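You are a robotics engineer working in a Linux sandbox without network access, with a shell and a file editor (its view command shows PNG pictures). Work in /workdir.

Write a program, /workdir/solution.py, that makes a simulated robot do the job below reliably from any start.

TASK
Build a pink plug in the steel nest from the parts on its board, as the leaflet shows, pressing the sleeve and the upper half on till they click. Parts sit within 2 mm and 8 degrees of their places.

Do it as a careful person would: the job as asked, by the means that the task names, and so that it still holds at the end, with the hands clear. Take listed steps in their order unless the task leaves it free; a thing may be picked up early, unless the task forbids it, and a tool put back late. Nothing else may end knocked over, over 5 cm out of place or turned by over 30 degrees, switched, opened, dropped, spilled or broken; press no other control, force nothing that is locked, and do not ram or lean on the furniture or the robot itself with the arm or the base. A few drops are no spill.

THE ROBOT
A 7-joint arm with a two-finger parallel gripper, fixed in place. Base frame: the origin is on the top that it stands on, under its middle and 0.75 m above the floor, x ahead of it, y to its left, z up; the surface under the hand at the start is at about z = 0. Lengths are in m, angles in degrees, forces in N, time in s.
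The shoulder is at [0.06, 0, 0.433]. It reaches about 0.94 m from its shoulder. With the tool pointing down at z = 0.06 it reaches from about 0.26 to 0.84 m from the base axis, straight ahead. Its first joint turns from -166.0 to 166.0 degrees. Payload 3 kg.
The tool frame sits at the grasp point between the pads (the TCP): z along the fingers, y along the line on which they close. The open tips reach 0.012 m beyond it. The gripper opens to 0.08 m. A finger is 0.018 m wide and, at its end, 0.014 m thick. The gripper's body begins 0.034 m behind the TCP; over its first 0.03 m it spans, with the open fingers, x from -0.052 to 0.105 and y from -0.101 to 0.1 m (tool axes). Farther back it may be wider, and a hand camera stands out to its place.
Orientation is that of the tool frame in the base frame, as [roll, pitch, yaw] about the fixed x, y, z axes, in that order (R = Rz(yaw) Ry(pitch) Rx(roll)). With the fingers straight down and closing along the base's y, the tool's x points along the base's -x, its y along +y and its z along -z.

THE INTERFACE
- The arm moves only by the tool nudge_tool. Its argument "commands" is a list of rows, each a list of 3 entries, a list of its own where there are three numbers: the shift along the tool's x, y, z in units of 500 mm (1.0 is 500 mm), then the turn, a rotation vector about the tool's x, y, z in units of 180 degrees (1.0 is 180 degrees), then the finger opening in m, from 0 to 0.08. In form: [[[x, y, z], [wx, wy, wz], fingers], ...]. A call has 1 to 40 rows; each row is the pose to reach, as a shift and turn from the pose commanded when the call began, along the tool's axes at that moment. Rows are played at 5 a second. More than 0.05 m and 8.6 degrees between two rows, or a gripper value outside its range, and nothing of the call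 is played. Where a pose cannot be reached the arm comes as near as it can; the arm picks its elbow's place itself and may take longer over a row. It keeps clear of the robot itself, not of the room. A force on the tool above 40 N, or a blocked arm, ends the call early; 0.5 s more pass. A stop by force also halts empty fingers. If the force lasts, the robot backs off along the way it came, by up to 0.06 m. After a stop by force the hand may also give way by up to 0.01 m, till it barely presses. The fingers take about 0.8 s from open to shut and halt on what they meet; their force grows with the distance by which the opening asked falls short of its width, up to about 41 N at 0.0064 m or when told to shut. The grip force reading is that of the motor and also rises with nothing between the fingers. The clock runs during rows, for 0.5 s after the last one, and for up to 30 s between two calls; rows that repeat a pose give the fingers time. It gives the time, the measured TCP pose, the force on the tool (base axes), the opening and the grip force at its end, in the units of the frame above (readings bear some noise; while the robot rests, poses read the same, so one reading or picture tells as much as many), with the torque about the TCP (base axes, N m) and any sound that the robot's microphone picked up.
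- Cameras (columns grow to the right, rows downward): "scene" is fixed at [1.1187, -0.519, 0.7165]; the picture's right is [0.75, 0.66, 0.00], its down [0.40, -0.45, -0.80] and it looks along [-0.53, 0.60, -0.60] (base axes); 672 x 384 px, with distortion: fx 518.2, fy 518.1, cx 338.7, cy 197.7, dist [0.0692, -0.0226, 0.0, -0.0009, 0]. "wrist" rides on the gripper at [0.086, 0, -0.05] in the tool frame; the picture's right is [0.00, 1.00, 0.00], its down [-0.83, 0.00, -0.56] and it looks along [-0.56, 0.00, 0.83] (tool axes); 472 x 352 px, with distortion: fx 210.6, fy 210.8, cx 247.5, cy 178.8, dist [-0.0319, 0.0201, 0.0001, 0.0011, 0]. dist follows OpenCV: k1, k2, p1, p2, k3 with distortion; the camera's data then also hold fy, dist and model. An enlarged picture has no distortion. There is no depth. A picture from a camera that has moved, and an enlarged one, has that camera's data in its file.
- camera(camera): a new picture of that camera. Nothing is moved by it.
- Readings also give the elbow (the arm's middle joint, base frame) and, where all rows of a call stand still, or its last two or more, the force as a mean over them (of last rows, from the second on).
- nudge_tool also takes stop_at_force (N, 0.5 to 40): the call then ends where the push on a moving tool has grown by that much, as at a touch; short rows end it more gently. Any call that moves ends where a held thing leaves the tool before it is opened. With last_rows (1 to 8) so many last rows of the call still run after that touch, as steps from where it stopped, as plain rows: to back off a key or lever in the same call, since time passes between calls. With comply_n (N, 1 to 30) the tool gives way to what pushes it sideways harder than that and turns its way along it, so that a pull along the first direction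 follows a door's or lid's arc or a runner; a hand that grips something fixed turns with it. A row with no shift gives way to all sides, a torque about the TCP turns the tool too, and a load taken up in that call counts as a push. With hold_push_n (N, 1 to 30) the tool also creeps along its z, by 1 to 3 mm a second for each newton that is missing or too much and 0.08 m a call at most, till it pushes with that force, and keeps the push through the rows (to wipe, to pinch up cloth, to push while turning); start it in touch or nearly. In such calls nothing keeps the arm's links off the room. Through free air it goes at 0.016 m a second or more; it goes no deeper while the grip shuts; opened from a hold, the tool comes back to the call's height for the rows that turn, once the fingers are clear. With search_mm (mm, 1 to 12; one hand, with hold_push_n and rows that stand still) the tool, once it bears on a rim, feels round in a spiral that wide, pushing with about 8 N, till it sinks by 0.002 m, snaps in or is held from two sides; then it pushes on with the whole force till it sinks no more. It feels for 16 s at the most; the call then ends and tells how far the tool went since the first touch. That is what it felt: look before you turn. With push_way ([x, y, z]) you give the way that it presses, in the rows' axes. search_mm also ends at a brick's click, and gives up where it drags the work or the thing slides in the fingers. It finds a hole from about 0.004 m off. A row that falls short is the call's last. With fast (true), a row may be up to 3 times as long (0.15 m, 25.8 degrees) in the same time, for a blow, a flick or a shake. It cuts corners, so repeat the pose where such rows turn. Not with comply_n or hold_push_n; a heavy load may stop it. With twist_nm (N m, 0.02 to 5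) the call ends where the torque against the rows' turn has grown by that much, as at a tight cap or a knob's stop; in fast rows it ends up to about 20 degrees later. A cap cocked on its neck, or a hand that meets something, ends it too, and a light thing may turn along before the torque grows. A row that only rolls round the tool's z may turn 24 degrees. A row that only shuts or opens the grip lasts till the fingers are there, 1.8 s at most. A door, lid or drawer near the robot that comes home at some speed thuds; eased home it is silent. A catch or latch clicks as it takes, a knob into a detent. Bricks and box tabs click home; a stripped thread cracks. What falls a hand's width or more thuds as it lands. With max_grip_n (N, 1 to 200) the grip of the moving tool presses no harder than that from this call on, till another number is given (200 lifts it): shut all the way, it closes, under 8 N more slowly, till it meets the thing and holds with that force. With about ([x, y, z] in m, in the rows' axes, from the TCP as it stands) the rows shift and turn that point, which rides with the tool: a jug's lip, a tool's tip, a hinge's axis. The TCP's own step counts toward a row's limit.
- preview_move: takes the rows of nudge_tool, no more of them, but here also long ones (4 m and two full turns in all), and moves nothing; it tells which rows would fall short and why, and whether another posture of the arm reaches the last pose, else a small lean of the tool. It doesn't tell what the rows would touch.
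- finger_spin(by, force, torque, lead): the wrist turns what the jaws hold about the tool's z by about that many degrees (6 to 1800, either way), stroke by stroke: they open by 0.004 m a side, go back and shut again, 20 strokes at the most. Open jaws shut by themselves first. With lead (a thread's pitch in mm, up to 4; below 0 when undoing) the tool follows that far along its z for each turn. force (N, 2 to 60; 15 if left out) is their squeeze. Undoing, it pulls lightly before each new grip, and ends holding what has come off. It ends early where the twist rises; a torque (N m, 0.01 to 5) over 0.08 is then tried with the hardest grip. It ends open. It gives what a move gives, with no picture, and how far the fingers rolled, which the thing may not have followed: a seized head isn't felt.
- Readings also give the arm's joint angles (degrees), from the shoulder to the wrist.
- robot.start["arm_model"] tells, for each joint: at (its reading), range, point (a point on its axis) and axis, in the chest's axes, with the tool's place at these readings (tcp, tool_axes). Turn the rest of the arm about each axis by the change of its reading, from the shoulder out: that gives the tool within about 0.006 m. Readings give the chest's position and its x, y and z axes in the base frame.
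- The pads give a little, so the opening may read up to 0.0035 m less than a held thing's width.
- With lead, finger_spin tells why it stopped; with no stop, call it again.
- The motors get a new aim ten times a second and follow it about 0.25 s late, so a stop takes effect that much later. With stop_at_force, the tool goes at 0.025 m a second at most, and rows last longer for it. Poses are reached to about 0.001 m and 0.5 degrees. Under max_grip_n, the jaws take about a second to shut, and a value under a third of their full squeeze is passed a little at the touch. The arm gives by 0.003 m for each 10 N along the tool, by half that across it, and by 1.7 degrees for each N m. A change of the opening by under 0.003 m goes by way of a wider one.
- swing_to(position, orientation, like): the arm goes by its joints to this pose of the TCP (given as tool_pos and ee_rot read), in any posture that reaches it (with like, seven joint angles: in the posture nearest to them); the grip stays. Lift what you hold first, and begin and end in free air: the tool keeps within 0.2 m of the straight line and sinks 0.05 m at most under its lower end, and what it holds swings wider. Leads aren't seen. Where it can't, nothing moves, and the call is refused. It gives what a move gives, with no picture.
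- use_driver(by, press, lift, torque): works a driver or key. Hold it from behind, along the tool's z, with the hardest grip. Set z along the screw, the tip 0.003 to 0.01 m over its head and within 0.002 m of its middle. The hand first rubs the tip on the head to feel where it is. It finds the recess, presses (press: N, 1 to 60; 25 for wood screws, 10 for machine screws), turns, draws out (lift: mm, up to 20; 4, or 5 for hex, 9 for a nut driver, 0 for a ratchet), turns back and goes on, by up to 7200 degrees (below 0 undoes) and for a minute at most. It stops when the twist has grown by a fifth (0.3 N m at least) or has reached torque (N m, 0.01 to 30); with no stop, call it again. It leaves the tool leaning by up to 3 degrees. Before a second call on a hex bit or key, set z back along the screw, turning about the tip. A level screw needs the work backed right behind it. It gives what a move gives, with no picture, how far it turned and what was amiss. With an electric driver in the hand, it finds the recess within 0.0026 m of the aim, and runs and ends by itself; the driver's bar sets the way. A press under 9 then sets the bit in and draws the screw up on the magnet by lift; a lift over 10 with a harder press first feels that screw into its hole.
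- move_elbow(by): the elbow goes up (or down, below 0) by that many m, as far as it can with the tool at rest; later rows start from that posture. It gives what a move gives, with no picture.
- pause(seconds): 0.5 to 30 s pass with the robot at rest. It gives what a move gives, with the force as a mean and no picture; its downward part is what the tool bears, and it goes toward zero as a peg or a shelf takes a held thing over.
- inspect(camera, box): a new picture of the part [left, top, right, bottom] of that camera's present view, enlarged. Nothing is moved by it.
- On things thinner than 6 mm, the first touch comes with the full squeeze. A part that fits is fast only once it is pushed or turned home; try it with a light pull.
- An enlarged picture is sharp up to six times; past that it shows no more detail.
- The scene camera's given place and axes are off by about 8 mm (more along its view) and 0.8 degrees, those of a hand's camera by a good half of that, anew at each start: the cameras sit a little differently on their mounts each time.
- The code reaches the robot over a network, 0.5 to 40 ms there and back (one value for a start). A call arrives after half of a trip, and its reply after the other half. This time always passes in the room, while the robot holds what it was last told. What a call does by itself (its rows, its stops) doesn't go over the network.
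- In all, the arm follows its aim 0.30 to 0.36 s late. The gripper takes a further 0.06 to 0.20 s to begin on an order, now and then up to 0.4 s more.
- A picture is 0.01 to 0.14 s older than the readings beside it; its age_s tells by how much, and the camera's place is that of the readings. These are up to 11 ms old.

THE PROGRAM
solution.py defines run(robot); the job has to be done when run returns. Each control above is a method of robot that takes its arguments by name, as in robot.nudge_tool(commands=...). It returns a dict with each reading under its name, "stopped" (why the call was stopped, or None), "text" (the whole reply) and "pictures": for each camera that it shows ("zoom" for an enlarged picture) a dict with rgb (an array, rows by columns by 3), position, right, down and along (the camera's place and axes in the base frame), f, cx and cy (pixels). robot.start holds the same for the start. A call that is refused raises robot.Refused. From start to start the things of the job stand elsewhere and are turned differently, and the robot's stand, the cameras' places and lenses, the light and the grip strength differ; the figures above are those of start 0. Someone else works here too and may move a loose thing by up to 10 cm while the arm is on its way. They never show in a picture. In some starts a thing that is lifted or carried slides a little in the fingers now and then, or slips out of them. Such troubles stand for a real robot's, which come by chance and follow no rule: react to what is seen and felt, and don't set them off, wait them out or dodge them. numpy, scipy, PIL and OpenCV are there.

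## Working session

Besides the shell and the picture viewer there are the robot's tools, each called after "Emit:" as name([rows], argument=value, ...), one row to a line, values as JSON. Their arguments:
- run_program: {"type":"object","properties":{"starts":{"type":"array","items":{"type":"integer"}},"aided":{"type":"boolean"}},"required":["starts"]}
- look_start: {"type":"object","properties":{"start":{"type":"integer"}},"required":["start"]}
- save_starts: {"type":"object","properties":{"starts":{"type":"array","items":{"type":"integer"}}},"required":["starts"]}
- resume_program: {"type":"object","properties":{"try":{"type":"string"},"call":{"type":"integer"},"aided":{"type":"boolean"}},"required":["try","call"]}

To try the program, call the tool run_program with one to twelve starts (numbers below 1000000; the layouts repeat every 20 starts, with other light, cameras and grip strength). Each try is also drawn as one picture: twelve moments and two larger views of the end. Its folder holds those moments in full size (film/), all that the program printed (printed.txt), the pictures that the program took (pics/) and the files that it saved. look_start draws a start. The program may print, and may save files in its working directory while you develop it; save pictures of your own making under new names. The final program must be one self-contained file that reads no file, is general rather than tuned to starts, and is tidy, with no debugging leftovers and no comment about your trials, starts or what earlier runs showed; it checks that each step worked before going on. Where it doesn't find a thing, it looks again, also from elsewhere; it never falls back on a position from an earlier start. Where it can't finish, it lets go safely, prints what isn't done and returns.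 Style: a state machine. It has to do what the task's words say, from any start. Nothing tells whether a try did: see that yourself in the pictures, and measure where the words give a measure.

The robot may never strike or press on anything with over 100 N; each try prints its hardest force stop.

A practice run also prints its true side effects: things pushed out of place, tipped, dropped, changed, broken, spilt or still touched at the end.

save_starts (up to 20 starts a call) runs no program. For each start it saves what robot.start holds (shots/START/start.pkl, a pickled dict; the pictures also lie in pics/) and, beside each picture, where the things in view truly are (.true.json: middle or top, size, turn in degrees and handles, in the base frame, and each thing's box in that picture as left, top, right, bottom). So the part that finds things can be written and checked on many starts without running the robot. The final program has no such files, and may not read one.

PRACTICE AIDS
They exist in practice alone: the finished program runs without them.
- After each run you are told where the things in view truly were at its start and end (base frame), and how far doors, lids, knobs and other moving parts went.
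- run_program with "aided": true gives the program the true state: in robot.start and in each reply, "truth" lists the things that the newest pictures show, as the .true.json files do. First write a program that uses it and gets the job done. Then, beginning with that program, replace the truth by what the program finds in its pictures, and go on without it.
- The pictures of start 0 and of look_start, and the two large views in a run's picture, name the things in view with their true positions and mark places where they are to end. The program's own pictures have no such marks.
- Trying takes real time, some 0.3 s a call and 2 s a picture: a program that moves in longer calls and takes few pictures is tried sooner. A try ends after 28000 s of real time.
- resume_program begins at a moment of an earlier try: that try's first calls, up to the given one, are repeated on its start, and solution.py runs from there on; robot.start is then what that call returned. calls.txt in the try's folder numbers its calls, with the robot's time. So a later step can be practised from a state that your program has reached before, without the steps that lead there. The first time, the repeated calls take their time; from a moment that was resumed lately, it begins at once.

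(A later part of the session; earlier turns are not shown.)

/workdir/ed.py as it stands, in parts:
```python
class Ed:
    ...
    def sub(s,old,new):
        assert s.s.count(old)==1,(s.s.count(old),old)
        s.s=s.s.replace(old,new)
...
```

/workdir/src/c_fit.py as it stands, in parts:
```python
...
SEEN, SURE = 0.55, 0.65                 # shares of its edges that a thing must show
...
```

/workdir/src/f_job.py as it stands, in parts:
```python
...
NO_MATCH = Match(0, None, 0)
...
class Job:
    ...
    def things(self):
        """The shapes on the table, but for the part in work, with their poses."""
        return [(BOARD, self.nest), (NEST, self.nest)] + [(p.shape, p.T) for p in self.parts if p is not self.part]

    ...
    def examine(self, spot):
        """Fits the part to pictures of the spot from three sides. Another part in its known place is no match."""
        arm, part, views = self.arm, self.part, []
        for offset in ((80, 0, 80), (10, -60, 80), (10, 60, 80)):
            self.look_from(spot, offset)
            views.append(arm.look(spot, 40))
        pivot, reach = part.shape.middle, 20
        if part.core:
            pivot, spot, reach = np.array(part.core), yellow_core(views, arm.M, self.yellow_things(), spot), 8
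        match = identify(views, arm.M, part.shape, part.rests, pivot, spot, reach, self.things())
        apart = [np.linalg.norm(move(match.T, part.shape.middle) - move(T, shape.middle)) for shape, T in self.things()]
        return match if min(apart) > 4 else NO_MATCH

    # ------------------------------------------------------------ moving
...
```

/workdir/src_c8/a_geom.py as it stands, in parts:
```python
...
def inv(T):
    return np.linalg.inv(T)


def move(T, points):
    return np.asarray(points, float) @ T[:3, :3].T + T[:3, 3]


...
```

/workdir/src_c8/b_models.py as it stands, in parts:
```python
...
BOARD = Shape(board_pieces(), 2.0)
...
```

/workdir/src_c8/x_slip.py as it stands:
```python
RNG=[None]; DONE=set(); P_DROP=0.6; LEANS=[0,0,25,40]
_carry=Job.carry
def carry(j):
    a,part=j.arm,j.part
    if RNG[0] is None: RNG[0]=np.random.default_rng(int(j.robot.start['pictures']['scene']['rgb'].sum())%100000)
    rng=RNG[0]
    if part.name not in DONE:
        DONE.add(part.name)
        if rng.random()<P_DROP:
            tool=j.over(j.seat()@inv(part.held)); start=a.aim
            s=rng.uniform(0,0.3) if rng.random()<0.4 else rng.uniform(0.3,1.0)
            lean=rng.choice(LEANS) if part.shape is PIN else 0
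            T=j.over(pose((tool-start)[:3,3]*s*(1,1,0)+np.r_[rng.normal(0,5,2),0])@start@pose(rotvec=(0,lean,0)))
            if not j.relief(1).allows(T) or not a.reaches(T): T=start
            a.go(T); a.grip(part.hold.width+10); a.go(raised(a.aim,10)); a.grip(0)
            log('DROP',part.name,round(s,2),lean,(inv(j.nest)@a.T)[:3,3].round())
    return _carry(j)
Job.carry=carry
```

```bash
cd /workdir && sed -n 300,600p src/f_job.py; cat src/z_debug.py src/x_slip.py build.sh lg.sh summ.py ed.py
```

```text
        arm = self.arm
        arm.go(raised(arm.aim, max(0, 305 - arm.aim[2, 3])), give=0)
        ahead = np.clip(np.degrees(np.arctan2(arm.aim[1, 3], arm.aim[0, 3])), -55, 55)
        for bearing in (ahead, 0, 55, -55):
            arm.go(flat(yaw=bearing) @ LOOKOUT, give=0)
            view = View(self.robot.camera(camera="wrist")["pictures"]["wrist"])
            for board in best_of(board_candidates(view), 3, 60, 180):
                board, support = self.see_nest(board)
                above = board @ flat(0, 0, 296, 180 * (not -90 < heading(board @ FLIP) < 90)) @ FLIP
                if support > GLIMPSED and arm.reaches(above):
                    arm.go(above, give=0)
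                    nest, support = self.see_nest(board)
                    if support > SEEN:
                        self.place_nest(nest)
                        return "calibrate"
        raise Trouble("the nest is not seen")

    def place_nest(self, T):
        old, self.nest = self.nest, T
        for part in self.parts:
            part.T = T @ (part.home if old is None else inv(old) @ part.T)

    def calibrate(self):
        """Finds out how the hand camera sits, from its pictures of the fingers and of the nest from three sides."""
        arm = self.arm
        if self.part.held is None:
            arm.opening = 30.0
        nest = Guess(self.nest, (5, 5, 8, 0.2, 0.2, 3))
        above = flat(20, 0, 80) @ FLIP
        arm.go(nest.T @ above, give=0)
        sightings = [self.see_fingers()]
        for yaw in (0, -90, 90):
            tool = nest.T @ flat(yaw=yaw) @ above
            if yaw and not arm.reaches(tool):
                continue
            if yaw:
                arm.go(tool)
            view = arm.look(move(nest.T, (0, 0, 25)), 40)
            T = self.see_nest_near(view, nest.T, [0] if yaw else range(-18, 19, 3))
            nest.T = nest.T if yaw else T
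            camera = view.given @ arm.M
            view.jitter.T = inv(camera) @ nest.T @ inv(T) @ camera
            sightings.append(Sighting(view, NEST, nest, hiders=arm.fingers(view)))
            nest.prior = flat(*nest.T[:3, 3], yaw_of(nest.T))
            fit(sightings, arm.mount, (0.5, 0.3, 0.15), jitter=True)
        if min(s.support(arm.M) for s in sightings[1:]) < GLIMPSED:
            raise Trouble("the nest is not where it was seen")
        self.place_nest(nest.T)
        self.surveyed = True
        return self.onward()

    def approach(self):
        """Goes over the part and looks whether it is there."""
        grasp = self.part.at_home and self.choose_grasp()
        if not grasp:
            return "search"
        self.arm.opening = grasp.opening
        self.arm.go(*self.way_over(grasp.tool))
        return "grasp" if self.see_part(32, 8) else "search"

    def search(self):
        """Looks for the part where it was last, then all over the board and beside it, then from another side."""
        arm, part = self.arm, self.part
        arm.opening = 80.0
        self.look_from(self.nest[:3, 3], (60, 0, 150))
        nest, support = self.see(arm.look(self.nest[:3, 3], 70), NEST, self.nest, FLUSH, 6)
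        self.surveyed = support > GLIMPSED
        if not self.surveyed:
            raise Trouble("the nest is not where it was seen")
        self.place_nest(nest)
        last = move(inv(self.nest) @ part.T, part.shape.middle)[:2]
        best, tried = NO_MATCH, []
        for offset in ((30, 0, 190), (110, 70, 190)):
            for x, y in [last] + sorted(TILES, key=lambda tile: np.linalg.norm(tile - last)):
                tile = self.nest @ flat(x, y, 6)
                self.look_from(tile[:3, 3], offset)
                for spot in self.spots(tile):
                    if best.support < SURE and all(np.linalg.norm(spot - other) > 10 for other in tried):
                        tried.append(spot)
                        best = max(best, self.examine(spot), key=score_of)
                if best.support > SURE:
                    break
            if best.support > 0.5:
                part.T, part.at_home = part.righted(best.T, (0, 0, 1)), False
                if self.near_seat(3.5, 6) and not part.pushed:
                    return "push_home"
                return "review" if np.linalg.norm((part.T - self.nest)[:2, 3]) > 45 else "grasp"
        raise Trouble("it is not found")

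    def review(self):
        """Looks whether the parts put in before are still in place, and goes back to the first that is not."""
        last = self.part
        for part in self.parts[:self.parts.index(last)]:
            self.turn_to(part)
            self.look_from(self.seat()[:3, 3], (0, 0, 45))
            part.seated = self.sits()
            if not part.seated:
                raise Trouble("it is no longer in its place")
        self.turn_to(last)
        return "approach" if last.at_home else "grasp"

    def grasp(self):
        arm, part = self.arm, self.part
        part.grasps += 1
        if part.grasps > MAX_GRASPS:
            return "give_up"
        grasp = self.choose_grasp()
        if not grasp or abs(part.T[2, 1]) > 0.8 or len(part.misses) % 4 == 3:
            return "drag"
        held = inv(grasp.tool) @ part.T
        part.misses += (grasp.tool,)
        arm.opening = grasp.opening
        arm.go(*self.way_over(grasp.tool))
        arm.go(raised(grasp.tool, 10), step=10)
        if not self.see_part(26, 3) and part.at_home:
            raise Trouble("it is no longer there")
        tool = part.T @ inv(held)
        arm.go(raised(tool, 9), step=4)
        arm.feel(tool, 1.0, 3)
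        if (arm.T - tool)[2, 3] > 2.5:
            raise Trouble("a finger met something")
        if grasp.direct:
            arm.settle(tool, (0.7, 0.7, 0.35))
        arm.grip(0, max_grip_n=part.grip)
        part.held, part.hold = inv(arm.T) @ part.T, grasp.hold
        part.held[1, 3] -= move(part.held, grasp.hold.centre)[1]
        part.at_home = part.pushed = False
        self.check_grip()
        part.misses = ()
        arm.clicked &= part.clicks and self.near_seat(5, 25)
        if arm.clicked:
            self.let_go()
            return "check"
        self.rise()
        return "carry"

    def drag(self):
        """Pulls a part that cannot be gripped where it lies to a more open place, or over if it stands on end."""
        arm, part = self.arm, self.part
        found = drags(part, self.seat(), self.relief(1.0), self.relief(0))
        for _, start, end in sorted(found, key=lambda f: f[0] + self.tried(f[2])):
            if self.gets_to(start, end, spare=0):
                part.misses += (end,)
                self.touch(start)
                self.press(3)
                arm.go(end @ inv(start) @ arm.aim, step=2)
                part.T, part.pushed = end @ inv(start) @ part.T, False
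                self.rise()
                return "search"
        raise Trouble("the hand cannot get at it")

    def carry(self):
        """Takes the part over its seat, if it is held so that it can go in."""
        arm, part, seat = self.arm, self.part, self.seat()
        self.see_held(arm.look(move(arm.T @ part.held, part.shape.middle), 26))
        if not self.fits_in():
            return "set_down"
        arm.go(*self.way_over(seat @ inv(part.held)))
        self.check_grip()
        shape, place = self.base()
        view = arm.look(move(place, (0, 0, shape.corners[:, 2].max())), 40)
        found, support = self.see(view, shape, place, LEVEL, 5)
        if support < GLIMPSED:
            self.surveyed = self.see(view, NEST, self.nest, LEVEL, 5)[1] > GLIMPSED
            raise Trouble("its seat is not seen")
        self.seat_seen = found @ inv(place) @ seat
        return "align"

    def set_down(self):
        """Lays the part on its stand or on the board, so that it can be taken anew."""
        arm, part = self.arm, self.part
        for tool, anew in self.places():
            if any(self.gets_to(T) for T in anew) and self.gets_to(tool):
                arm.go(*self.way_over(tool))
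                self.check_grip()
                arm.go(raised(tool, 8), step=10)
                arm.feel(raised(tool, -0.7), 0.6, 3)
                self.let_go()
                return "search"
        raise Trouble("there is no place to lay it")

    def align(self):
        """Lines the part up over its seat, by pictures that show both."""
        arm, part = self.arm, self.part
        shape, place = self.base()
        seat_on_base, planned = inv(place) @ self.seat(), part.held
        arm.go(raised(self.seat_seen, part.lift) @ inv(part.held), step=6)
        for _ in range(5):
            view = arm.look(move(arm.T @ part.held, part.shape.middle) - (0, 0, part.lift / 2), 26 + part.lift / 3)
            self.see_held(view)
            if angle_of(inv(planned) @ part.held) > 3 and not self.fits_in():
                return "set_down"
            found, support = self.see(view, shape, self.seat_seen @ inv(seat_on_base), (1, 1, 0.2, 0, 0, 1))
            if support < GLIMPSED:
                raise Trouble("its seat is not seen")
            self.seat_seen = found @ seat_on_base
            step = inv(view.tool(arm.M)) @ raised(self.seat_seen, part.lift) @ inv(part.held)
            if (np.abs(step[:3, 3]) < part.slack).all() and angle_of(step) < 0.8:
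                break
            arm.settle(arm.T @ step, part.slack)
        return "insert"

    def insert(self):
        """Puts the part in. Where it bears on an edge, it is lifted a little and tried again next to there."""
        arm, part = self.arm, self.part
        lowest, tries = np.inf, []
        while not self.goes_in():
            if self.height() < lowest - 1:
                lowest = self.height()
                tries = [arm.T @ part.held @ change @ inv(part.held) for change in part.tries]
            if not tries:
                raise Trouble("it does not go in")
            arm.go(raised(arm.aim, 3.5), step=3)
            arm.settle(raised(tries.pop(0), 3), part.slack)
        self.let_go()
        return "push_home" if part.shape is UPPER else "check"

    def push_home(self):
        """Presses on the part with the shut fingers."""
        arm, part = self.arm, self.part
        self.touch(on_top(part, part.shape.middle, yaw_of(arm.aim @ FLIP)))
        self.press(min(10, part.force) if arm.clicked else part.force)
        part.pushed = True
        self.rise()
        arm.grip(36)
        return "check"

    def check(self):
        """Makes sure that the part sits in its place, and goes on to the next."""
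        part = self.part
        part.seated = self.sits() and (self.arm.clicked or not part.clicks)
        if not part.seated:
            raise Trouble("it does not sit in its place")
        self.turn_to(next((other for other in self.parts if not other.seated), part))
        if self.part.seated:
            return "leave"
        self.follow_lower()
        return "review" if part.troubles and self.part.at_home else "approach"

    def recover(self):
        """Rises clear after a step that failed, and goes on from what the fingers hold."""
        arm, part = self.arm, self.part
        part.troubles += 1
        if part.troubles > MAX_TROUBLES:
            return "give_up"
        if self.nest is None:
            return "survey"
        if part.held is not None and not self.holds():
            part.T, part.held = pose(((part.T + arm.T) / 2)[:3, 3]), None
            arm.opening = min(80.0, arm.gap + 6)
        self.rise()
        if abs(arm.joints[4]) > 90:
            self.look_from(self.nest[:3, 3], (0, 0, 110))
            arm.unwind()
        return self.onward() if self.surveyed else "survey"

    def give_up(self):
        """Tells what is not done, and lays down what the fingers hold."""
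        arm = self.arm
        print("Not in place:", ", ".join(part.name for part in self.parts if not part.seated))
        if self.holds():
            free = (tool for tool, _ in self.places() if self.gets_to(tool))
            arm.go(*self.way_over(next(free, arm.aim)))
            arm.feel(raised(arm.aim, -TRAVEL - BOARD_THICK - 2), 1.5, 3)
            self.let_go()
        return "leave"

    def leave(self):
        self.arm.go(raised(self.arm.aim, 80), give=0)
        return None


def run(robot):
    job = Job(robot)
    state = "survey"
    while state:
        try:
            state = getattr(job, state)()
        except (Trouble, robot.Refused) as trouble:
            print(f"{job.part.name}, {state}: {trouble}")
            state = None if state in ("give_up", "leave") else "recover"
# ---- development harness (not part of the final program)
import pickle, builtins, time, traceback
LOG=open('log.txt','w')
def log(*a): builtins.print(*a,file=LOG,flush=True)
def print(*a): log('!!',*a); builtins.print(*a)
np.set_printoptions(suppress=True,linewidth=200)
def show(T): return np.round(np.r_[T[:3,3],rotvec_of(T)],2)
NAMES=('lower plug half','terminal pin','cord sleeve','upper plug half','steel plug nest','plug work board')
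NAME={id(LOWER):'low',id(UPPER):'up',id(PIN):'pin',id(SLEEVE):'slv',id(NEST):'nest'}
class Spy:
    def __init__(s,r): s.r=r; s.start=r.start; s.Refused=r.Refused; s.n=0; s.known={}; s.t=0; s.last=r.start
    def __getattr__(s,name):
        def f(**k):
            rep=getattr(s.r,name)(**k); s.n+=1; s.t=rep.get('t',s.t); s.truth=rep.get('truth',getattr(s,'truth',None))
            if name=='move_elbow': log('      ELBOW',np.round(s.last['joint angles']),np.round(rep['joint angles']),(np.array(rep['tool_pos'])-s.last['tool_pos'])*1000); s.last=rep
            if name=='nudge_tool':
                s.last=rep
                if rep.get('stopped') or rep.get('heard') or np.linalg.norm(rep['ft_force'])>2.6:
                    log('      call',s.n,s.t,'F',rep.get('mean force',rep['ft_force']),'z',rep['tool_pos'][2],'gap',rep['finger_gap'],rep.get('heard'),(rep.get('stopped') or '')[:60])
                for a,b in rep.items():
                    if 'out of reach' in a: log('      SHORT call',s.n,str(b)[:120],rep['tool_pos'],rep['joint angles'])
            if name=='preview_move' and rep.get('would fall short'): log('      preview',str(rep['would fall short'])[:110])
            return rep
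        return f
N=[0]
def overlay(name,s,mount,scale=1.5):
    v=s.view
    im=cv2.resize((v.rgb[:,:,::-1]*255).astype(np.uint8),None,fx=scale,fy=scale,interpolation=cv2.INTER_CUBIC)
    s.select(mount)
    if len(s.point)>=5:
        uv=v.pixels(move(s.frame(mount)@s.guess.T,s.point)); off,w,_,_=s.measure(mount,0.15)
        for p,k in zip(uv,w): cv2.circle(im,tuple(((p+0.5)*scale*16-8).astype(int)),14,(0,255,0) if k>0.15 else (255,0,0),-1,cv2.LINE_AA,4)
    N[0]+=1; cv2.putText(im,f'{N[0]} {name}',(5,25),0,0.8,(0,0,255),2); cv2.imwrite(f'o{N[0]:03d}_{name}.jpg',im); return N[0]
JOB=[None]
def wrap(cls,name,after=None,before=None):
    f=getattr(cls,name)
    def g(s,*a,**k):
        if before: before(s,*a,**k)
        r=f(s,*a,**k)
        if after: after(s,r,*a,**k)
        return r
    setattr(cls,name,g)
def after_see(j,r,view,shape,T,*a,**k):
    n=overlay(NAME[id(shape)],Sighting(view,shape,Guess(r[0]),hiders=j.hiders(view,shape,T)),j.arm.M)
    log('    see',n,NAME[id(shape)],show(inv(j.nest)@r[0]),round(r[1],2))
def after_held(j,r,view):
    s=Sighting(view,j.part.shape,Guess(j.part.held),True,j.arm.fingers(view)); n=overlay('held',s,j.arm.M)
    log('    held',n,show(inv(j._h)@j.part.held),round(s.support(j.arm.M),2),'bite',round(bite_of(j.part.held,j.part.hold),2),'gap',round(j.arm.gap,1),
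        'vs seat',show(inv(j.seat_seen)@view.tool(j.arm.M)@j.part.held) if j.state=='align' else '')
wrap(Job,'see',after_see)
wrap(Job,'see_nest',lambda j,r,T:log('    nest?',show(T),show(r[0]),round(r[1],2)))
wrap(Job,'see_held',after_held,lambda j,v:setattr(j,'_h',j.part.held.copy()))
wrap(Job,'choose_grasp',lambda j,g:log('    no grasp') if g is None else log('    grasp',round(g.cost,1),'axis',np.round(g.hold.axis,1),g.hold.width,'direct',g.direct,'open',g.opening,show(inv(j.nest)@g.tool@FLIP)))
wrap(Job,'let_go',None,lambda j:log('    let go at',show(inv(j.nest)@j.arm.T@j.part.held),'vs seat',None if j.seat_seen is None else show(inv(j.seat_seen)@j.arm.T@j.part.held),j.arm.force,j.arm.clicked))
wrap(Arm,'settle',lambda a,r,T,sl:log('    settle',a.robot.n-a._n,(inv(T)@a.T)[:3,3].round(2)),lambda a,*x:setattr(a,'_n',a.robot.n))
wrap(Job,'calibrate',lambda j,r:log('    mount',show(j.arm.M),'nest',show(j.nest)))
def after_examine(j,r,spot):
    if r.T is None: return log('    examine: known part')
    log('    examine',move(inv(j.nest),spot).round(),'->',show(inv(j.nest)@r.T),'tilt',round(tilt_of(r.T@inv(j.part.home))),round(r.score),round(r.support,2))
wrap(Job,'examine',after_examine)
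def before_state(name):
    def f(j):
        j.state=name; JOB[0]=j
        log(f'{name} [{j.part.name}] call {j.robot.n} t {j.robot.t} cpu {time.process_time():.0f}',np.round(j.robot.last['joint angles']).astype(int))
    return f
for _n in 'survey calibrate approach search review grasp drag carry set_down align insert push_home check recover give_up leave'.split():
    wrap(Job,_n,None,before_state(_n))
_run=run
EXTRA=[]
def run(robot):
    _run(Spy(robot))
    for f in EXTRA: f(JOB[0])
wrap(Job,'follow_lower',lambda j,r:log('    follow',show(inv(j.nest)@j.lower.T)))
wrap(Job,'goes_in',lambda j,r:log('    goes_in',r,'h',round(j.height(),2),'pred',round(stand_off(j.part.held,j.part.hold,j.seat(),j.relief(0.5)),2),round(stand_off(j.part.held,j.part.hold,j.seat(),j.relief(0)),2),show(inv(j.seat_seen)@j.arm.T@j.part.held),j.arm.force,j.arm.clicked))
wrap(Job,'touch',lambda j,r,T:log('    touch',show(inv(j.nest)@T@FLIP),'at',show(inv(j.nest)@j.arm.T@FLIP),j.arm.force))
RNG=[None]; DONE=set(); P_DROP=0.55; LEANS=[0,0,25,40]
_carry=Job.carry
def carry(j):
    a,part=j.arm,j.part
    if RNG[0] is None: RNG[0]=np.random.default_rng(int(j.robot.start['pictures']['scene']['rgb'].sum())%100000)
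    rng=RNG[0]
    if part.name not in DONE:
        DONE.add(part.name)
        if rng.random()<(P_DROP if part.core else 0.25):
            tool=j.over(j.seat()@inv(part.held)); start=a.aim
            s=rng.uniform(0,0.3) if rng.random()<0.4 else rng.uniform(0.3,1.0)
            lean=rng.choice(LEANS) if part.shape is PIN else 0
            T=j.over(pose((tool-start)[:3,3]*s*(1,1,0)+np.r_[rng.normal(0,5,2),0])@start@pose(rotvec=(0,lean,0)))
            if not j.relief(1).allows(T) or not a.reaches(T): T=start
            a.go(T); a.grip(part.hold.width+10); a.go(raised(a.aim,10)); a.grip(0)
            log('DROP',part.name,round(s,2),lean,(inv(j.nest)@a.T)[:3,3].round())
    return _carry(j)
Job.carry=carry
#!/bin/bash
cd /workdir; out=solution.py; : > $out
for f in "$@"; do cat src/$f.py >> $out; echo >> $out; done
python3 -m py_compile $out
#!/bin/bash
# lg.sh run from-pattern lines [extra filter]
awk -v p="$2" '$0~p{f=1} f' runs/$1/log.txt | grep -E "^[a-z_]+ \[|!!|examine|DROP|touch| grasp |no grasp|goes_in|let go${4:+|$4}" | grep -vE '^(approach|recover|align|insert) ' | sed -E 's/ cpu [0-9]+//; s/\[ /[/g' | tr -s ' ' | cut -c1-${W:-170} | head -$3
import sys,re,glob
for d in sorted(glob.glob(f'runs/{sys.argv[1]}_start*'),key=lambda d:int(d.split('start')[1])):
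    L=open(d+'/log.txt').read().split('\n')
    slides=[]
    for l in L:
        m=re.match(r'\s+held \d+ \[([^\]]*)\]',l)
        if m:
            v=[float(x) for x in m[1].split()]
            if max(map(abs,v[:3]))>1.5 or max(map(abs,v[3:]))>4: slides.append([round(x) for x in v])
    sup={}
    for l in L:
        m=re.match(r'\s+(see \d+ (\w+) \[[^\]]*\]|held \d+ \[[^\]]*\]) ([\d.]+)',l)
        if m: k=m[2] or 'held'; sup[k]=min(sup.get(k,1),float(m[3]))
    st=[l.split()[0] for l in L if re.match(r'[a-z_]+ \[',l)]
    print(d.split('start')[1],'|',[l for l in L if re.match(r'[a-z_]+ \[',l)][-1],'| short',sum('SHORT' in l for l in L),'snap',sum(' snap' in l for l in L),'pop',sum(' pop' in l for l in L),'search',st.count('search'),'set_down',st.count('set_down'),sup,'slides',slides)
class Ed:
    def __init__(s,p): s.p=p; s.s=open(p).read()
    def sub(s,old,new):
        assert s.s.count(old)==1,(s.s.count(old),old)
        s.s=s.s.replace(old,new)
    def block(s,start,end,new):
        a=s.s.index(start); b=s.s.index(end,a) if end else len(s.s); s.s=s.s[:a]+new+s.s[b:]
    def __enter__(s): return s
    def __exit__(s,t,*a):
        if t is None: open(s.p,'w').write(s.s)
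```

```bash
cd /workdir && cp -r src src_c9a && python3 - <<'E'
from ed import Ed
with Ed('src/f_job.py') as e:
    e.sub('''        """Fits the part to pictures of the spot from three sides. Another part in its known place is no match."""
''','''        """Fits the part to pictures of the spot from three sides. Another part in its known place is no match,
        and beside the board, where other things may lie, only a sure one counts."""
''')
    e.sub('''        apart = [np.linalg.norm(move(match.T, part.shape.middle) - move(T, shape.middle)) for shape, T in self.things()]
        return match if min(apart) > 4 else NO_MATCH
''','''        middle = move(match.T, part.shape.middle)
        known = any(np.linalg.norm(middle - move(T, shape.middle)) < 4 for shape, T in self.things())
        beside = (np.abs(move(inv(self.nest), middle)) > BOARD.corners.max(0))[:2].any()
        return NO_MATCH if known or beside and match.support < SURE else match
''')
E
./build.sh a_geom b_models c_fit d_arm e_plan f_job z_debug x_slip && echo built
```

```text
built
```

Emit:
run_program(starts=[55,56,57,59,60,61])

```text
start 55: the program ran to its end; ended at 363 s after 236 calls; force stops 0; side effects: none; picture: runs/046_start55/film.png
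truly, at the start (base frame, m): lower plug half middle [0.345, 0.044, 0.023], turned 0.0 degrees; terminal pin middle [0.556, 0.036, 0.024], turned 0.0 degrees; terminal pin middle [0.598, 0.036, 0.024], turned 0.0 degrees; cord sleeve middle [0.575, 0.105, 0.024], turned 0.0 degrees; upper plug half middle [0.345, 0.109, 0.023], turned 0.0 degrees; steel plug nest middle [0.46, 0.07, 0.027], turned 0.0 degrees; plug work board middle [0.46, 0.07, 0.011], turned 0.0 degrees
truly, at the end (base frame, m): lower plug half middle [0.351, 0.009, 0.013], turned -89.0 degrees; terminal pin middle [0.556, 0.036, 0.024], turned 0.0 degrees; terminal pin middle [0.598, 0.036, 0.024], turned 0.0 degrees; cord sleeve middle [0.575, 0.105, 0.024], turned 0.0 degrees; upper plug half middle [0.345, 0.109, 0.023], turned 0.0 degrees; steel plug nest middle [0.46, 0.07, 0.027], turned 0.0 degrees; plug work board middle [0.46, 0.07, 0.011], turned 0.0 degrees; yellow screwdriver middle [0.395, 0.404, 0.008], turned 4.0 degrees
truly, parts that move: carton lock tab turns from 0 (shut) to 120 (open) degrees: 165 at the start, 165 to 165 on the way, 165 at the end; wide carton flap turns from 0 (shut) to 120 (open) degrees: 214 at the start, 214 to 214 on the way, 214 at the end
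lower half, carry: it has slipped out of the fingers
lower half, grasp: the arm fell short
lower half, grasp: a finger met something
lower half, grasp: the arm fell short
lower half, grasp: the arm fell short
lower half, carry: it is not seen between the fingers
lower half, set_down: there is no place to lay it
lower half, set_down: there is no place to lay it
lower half, set_down: there is no place to lay it
lower half, set_down: there is no place to lay it
lower half, set_down: there is no place to lay it
Not in place: lower half, first pin, second pin, sleeve, upper half

start 56: the program ran to its end; ended at 519 s after 438 calls; force stops 0; side effects: none; picture: runs/046_start56/film.png
truly, at the start (base frame, m): lower plug half middle [0.345, 0.044, 0.023], turned 0.0 degrees; terminal pin middle [0.556, 0.036, 0.024], turned 0.0 degrees; terminal pin middle [0.598, 0.036, 0.024], turned 0.0 degrees; cord sleeve middle [0.575, 0.105, 0.024], turned 0.0 degrees; upper plug half middle [0.345, 0.109, 0.023], turned 0.0 degrees; steel plug nest middle [0.46, 0.07, 0.027], turned 0.0 degrees; plug work board middle [0.46, 0.07, 0.011], turned 0.0 degrees
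truly, at the end (base frame, m): lower plug half middle [0.46, 0.069, 0.035], turned 0.0 degrees; terminal pin middle [0.466, 0.092, 0.038], turned 0.0 degrees; terminal pin middle [0.453, 0.092, 0.038], turned 0.0 degrees; cord sleeve middle [0.46, 0.04, 0.039], turned 1.0 degrees; upper plug half middle [0.46, 0.069, 0.043], turned 0.0 degrees; steel plug nest middle [0.46, 0.07, 0.027], turned 0.0 degrees; plug work board middle [0.46, 0.07, 0.011], turned 0.0 degrees; plug pin middle [0.484, 0.386, 0.002], turned -122.0 degrees; plug pin middle [0.468, 0.396, 0.002], turned 81.0 degrees; yellow screwdriver middle [0.395, 0.404, 0.008], turned 4.0 degrees; socket box middle [0.642, 0.4, 0.019], turned 28.0 degrees; plug cover middle [0.544, 0.449, 0.004], turned 150.0 degrees; plug leaflet middle [0.865, 0.182, 0.133], turned -1.0 degrees; pink plug body middle [0.522, 0.472, 0.004], turned -22.0 degrees
truly, parts that move: carton lock tab turns from 0 (shut) to 120 (open) degrees: 165 at the start, 165 to 165 on the way, 165 at the end; wide carton flap turns from 0 (shut) to 120 (open) degrees: 214 at the start, 214 to 214 on the way, 214 at the end
first pin, carry: the fingers do not hold it
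second pin, carry: the fingers do not hold it
sleeve, carry: the fingers do not hold it
sleeve, grasp: the fingers do not hold it

start 57: the program ran to its end; ended at 265 s after 228 calls; force stops 0; side effects: none; picture: runs/046_start57/film.png
truly, at the start (base frame, m): lower plug half middle [0.345, 0.044, 0.023], turned 0.0 degrees; terminal pin middle [0.556, 0.036, 0.024], turned 0.0 degrees; terminal pin middle [0.598, 0.036, 0.024], turned 0.0 degrees; cord sleeve middle [0.575, 0.105, 0.024], turned 0.0 degrees; upper plug half middle [0.345, 0.109, 0.023], turned 0.0 degrees; steel plug nest middle [0.46, 0.07, 0.027], turned 0.0 degrees; plug work board middle [0.46, 0.07, 0.011], turned 0.0 degrees
truly, at the end (base frame, m): lower plug half middle [0.46, 0.069, 0.035], turned 0.0 degrees; terminal pin middle [0.467, 0.091, 0.038], turned 0.0 degrees; terminal pin middle [0.454, 0.091, 0.038], turned 0.0 degrees; cord sleeve middle [0.46, 0.039, 0.039], turned -1.0 degrees; upper plug half middle [0.46, 0.069, 0.043], turned 0.0 degrees; steel plug nest middle [0.46, 0.07, 0.027], turned 0.0 degrees; plug work board middle [0.46, 0.07, 0.011], turned 0.0 degrees; plug pin middle [0.484, 0.386, 0.002], turned -122.0 degrees; plug pin middle [0.468, 0.396, 0.002], turned 81.0 degrees; yellow screwdriver middle [0.395, 0.404, 0.008], turned 4.0 degrees; socket box middle [0.642, 0.4, 0.019], turned 28.0 degrees; plug leaflet middle [0.855, 0.113, 0.133], turned -3.0 degrees; plug cover middle [0.544, 0.449, 0.004], turned 150.0 degrees; pink plug body middle [0.522, 0.472, 0.004], turned -22.0 degrees
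truly, parts that move: carton lock tab turns from 0 (shut) to 120 (open) degrees: 165 at the start, 165 to 165 on the way, 165 at the end; wide carton flap turns from 0 (shut) to 120 (open) degrees: 214 at the start, 214 to 214 on the way, 214 at the end
first pin, carry: the fingers do not hold it

start 59: the program ran to its end; ended at 331 s after 280 calls; force stops 0; side effects: none; picture: runs/046_start59/film.png
truly, at the start (base frame, m): lower plug half middle [0.345, -0.006, 0.023], turned 0.0 degrees; terminal pin middle [0.556, -0.014, 0.024], turned 0.0 degrees; terminal pin middle [0.598, -0.014, 0.024], turned 0.0 degrees; cord sleeve middle [0.575, 0.055, 0.024], turned 0.0 degrees; upper plug half middle [0.345, 0.059, 0.023], turned 0.0 degrees; steel plug nest middle [0.46, 0.02, 0.027], turned 0.0 degrees; plug work board middle [0.46, 0.02, 0.011], turned 0.0 degrees; plug pin middle [0.484, 0.336, 0.002], turned -122.0 degrees; plug pin middle [0.468, 0.346, 0.002], turned 81.0 degrees; yellow screwdriver middle [0.395, 0.354, 0.008], turned 4.0 degrees; plug cover middle [0.544, 0.399, 0.004], turned 150.0 degrees; socket box middle [0.642, 0.35, 0.019], turned 28.0 degrees; pink plug body middle [0.522, 0.422, 0.004], turned -22.0 degrees; carton lock tab middle [0.28, 0.473, 0.053], turned to 165.0 degrees (shut 0.0, open 120.0); narrow carton flap middle [0.341, 0.54, 0.115], turned to 103.0 degrees (shut 0.0, open 120.0)
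truly, at the end (base frame, m): lower plug half middle [0.461, 0.019, 0.035], turned 0.0 degrees; terminal pin middle [0.467, 0.042, 0.038], turned 2.0 degrees; terminal pin middle [0.454, 0.042, 0.038], turned 0.0 degrees; cord sleeve middle [0.461, -0.01, 0.039], turned -1.0 degrees; upper plug half middle [0.461, 0.019, 0.043], turned 0.0 degrees; steel plug nest middle [0.46, 0.02, 0.027], turned 0.0 degrees; plug work board middle [0.46, 0.02, 0.011], turned 0.0 degrees; plug pin middle [0.484, 0.336, 0.002], turned -122.0 degrees; plug pin middle [0.468, 0.346, 0.002], turned 81.0 degrees; yellow screwdriver middle [0.395, 0.354, 0.008], turned 4.0 degrees; socket box middle [0.642, 0.35, 0.019], turned 28.0 degrees; plug leaflet middle [0.857, 0.087, 0.133], turned 4.0 degrees; plug cover middle [0.544, 0.399, 0.004], turned 150.0 degrees; pink plug body middle [0.522, 0.422, 0.004], turned -22.0 degrees
truly, parts that move: carton lock tab turns from 0 (shut) to 120 (open) degrees: 165 at the start, 165 to 165 on the way, 165 at the end; narrow carton flap turns from 0 (shut) to 120 (open) degrees: 103 at the start, 103 to 103 on the way, 103 at the end; wide carton flap turns from 0 (shut) to 120 (open) degrees: 214 at the start, 214 to 214 on the way, 214 at the end
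first pin, carry: the fingers do not hold it
sleeve, carry: the fingers do not hold it

start 60: the program ran to its end; ended at 9260 s after 5322 calls; force stops 0; side effects: none; picture: runs/046_start60/film.png
truly, at the start (base frame, m): lower plug half middle [0.345, 0.044, 0.023], turned 0.0 degrees; terminal pin middle [0.556, 0.036, 0.024], turned 0.0 degrees; terminal pin middle [0.598, 0.036, 0.024], turned 0.0 degrees; cord sleeve middle [0.575, 0.105, 0.024], turned 0.0 degrees; upper plug half middle [0.345, 0.109, 0.023], turned 0.0 degrees; steel plug nest middle [0.46, 0.07, 0.027], turned 0.0 degrees; plug work board middle [0.46, 0.07, 0.011], turned 0.0 degrees; plug leaflet middle [0.856, 0.171, 0.133], turned -1.0 degrees
truly, at the end (base frame, m): lower plug half middle [0.46, 0.069, 0.035], turned 0.0 degrees; terminal pin middle [0.466, 0.091, 0.038], turned 0.0 degrees; terminal pin middle [0.454, 0.091, 0.038], turned 0.0 degrees; cord sleeve middle [0.46, 0.04, 0.039], turned 0.0 degrees; upper plug half middle [0.46, 0.005, 0.023], turned 58.0 degrees; steel plug nest middle [0.46, 0.07, 0.027], turned 0.0 degrees; plug work board middle [0.46, 0.07, 0.011], turned 0.0 degrees; yellow screwdriver middle [0.395, 0.404, 0.008], turned 4.0 degrees; plug pin middle [0.468, 0.396, 0.002], turned 81.0 degrees; plug pin middle [0.484, 0.386, 0.002], turned -122.0 degrees; wide carton flap middle [0.148, 0.501, 0.091], turned to 214.0 degrees (shut 0.0, open 120.0); carton lock tab middle [0.28, 0.523, 0.053], turned to 165.0 degrees (shut 0.0, open 120.0); new pink plug middle [0.179, 0.531, 0.053], turned 32.0 degrees
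truly, parts that move: carton lock tab turns from 0 (shut) to 120 (open) degrees: 165 at the start, 165 to 165 on the way, 165 at the end; wide carton flap turns from 0 (shut) to 120 (open) degrees: 214 at the start, 214 to 214 on the way, 214 at the end; narrow carton flap turns from 0 (shut) to 120 (open) degrees: 103 at the start, 103 to 103 on the way, 103 at the end; red wire root turns from -90 (shut) to 90 (open) degrees: -0 at the start, -0 to -0 on the way, -0 at the end; white wire root turns from -90 (shut) to 90 (open) degrees: -0 at the start, -0 to -0 on the way, -0 at the end; red wire turns from -90 (shut) to 90 (open) degrees: -0 at the start, -0 to -0 on the way, -0 at the end; white wire turns from -90 (shut) to 90 (open) degrees: -0 at the start, -0 to -0 on the way, -0 at the end; terminal screw turns from 720 (shut) to 0 (open) degrees: 720 at the start, 720 to 720 on the way, 720 at the end
lower half, carry: the fingers do not hold it
sleeve, carry: the fingers do not hold it
upper half, carry: the fingers do not hold it
upper half, grasp: the arm fell short
upper half, search: the arm fell short
upper half, search: the arm fell short
upper half, search: the arm fell short
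upper half, search: the arm fell short
upper half, search: the arm fell short
upper half, search: the arm fell short
upper half, search: the arm fell short
upper half, search: it is not found
upper half, search: the arm fell short
Not in place: upper half
upper half, leave: the arm fell short

start 61: the program ran to its end; ended at 288 s after 237 calls; force stops 0; side effects: none; picture: runs/046_start61/film.png
truly, at the start (base frame, m): lower plug half middle [0.345, 0.044, 0.023], turned 0.0 degrees; terminal pin middle [0.556, 0.036, 0.024], turned 0.0 degrees; terminal pin middle [0.598, 0.036, 0.024], turned 0.0 degrees; cord sleeve middle [0.575, 0.105, 0.024], turned 0.0 degrees; upper plug half middle [0.345, 0.109, 0.023], turned 0.0 degrees; plug pin middle [0.484, 0.386, 0.002], turned -122.0 degrees; plug pin middle [0.468, 0.396, 0.002], turned 81.0 degrees; socket box middle [0.642, 0.4, 0.019], turned 28.0 degrees; yellow screwdriver middle [0.395, 0.404, 0.008], turned 4.0 degrees; plug cover middle [0.544, 0.449, 0.004], turned 150.0 degrees; steel plug nest middle [0.46, 0.07, 0.027], turned 0.0 degrees; pink plug body middle [0.522, 0.472, 0.004], turned -22.0 degrees; plug work board middle [0.46, 0.07, 0.011], turned 0.0 degrees; narrow carton flap middle [0.341, 0.59, 0.115], turned to 103.0 degrees (shut 0.0, open 120.0); carton lock tab middle [0.28, 0.523, 0.053], turned to 165.0 degrees (shut 0.0, open 120.0); handled pink plug middle [0.565, 0.583, 0.022], turned -3.0 degrees
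truly, at the end (base frame, m): lower plug half middle [0.46, 0.069, 0.035], turned 0.0 degrees; terminal pin middle [0.466, 0.092, 0.038], turned 1.0 degrees; terminal pin middle [0.453, 0.092, 0.038], turned 0.0 degrees; cord sleeve middle [0.46, 0.04, 0.039], turned 0.0 degrees; upper plug half middle [0.46, 0.069, 0.043], turned 0.0 degrees; steel plug nest middle [0.46, 0.07, 0.027], turned 0.0 degrees; plug work board middle [0.46, 0.07, 0.011], turned 0.0 degrees; plug pin middle [0.484, 0.386, 0.002], turned -122.0 degrees; plug pin middle [0.468, 0.396, 0.002], turned 81.0 degrees; yellow screwdriver middle [0.395, 0.404, 0.008], turned 4.0 degrees; socket box middle [0.642, 0.4, 0.019], turned 28.0 degrees; plug cover middle [0.544, 0.449, 0.004], turned 150.0 degrees; plug leaflet middle [0.862, 0.163, 0.133], turned 4.0 degrees; pink plug body middle [0.522, 0.472, 0.004], turned -22.0 degrees
truly, parts that move: narrow carton flap turns from 0 (shut) to 120 (open) degrees: 103 at the start, 103 to 103 on the way, 103 at the end; carton lock tab turns from 0 (shut) to 120 (open) degrees: 165 at the start, 165 to 165 on the way, 165 at the end; previous channel key slides from 0 (shut) to 1 (open) mm: -0 at the start, -0 to -0 on the way, -0 at the end; next channel key slides from 0 (shut) to 1 (open) mm: -0 at the start, -0 to -0 on the way, -0 at the end
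second pin, carry: the fingers do not hold it
```

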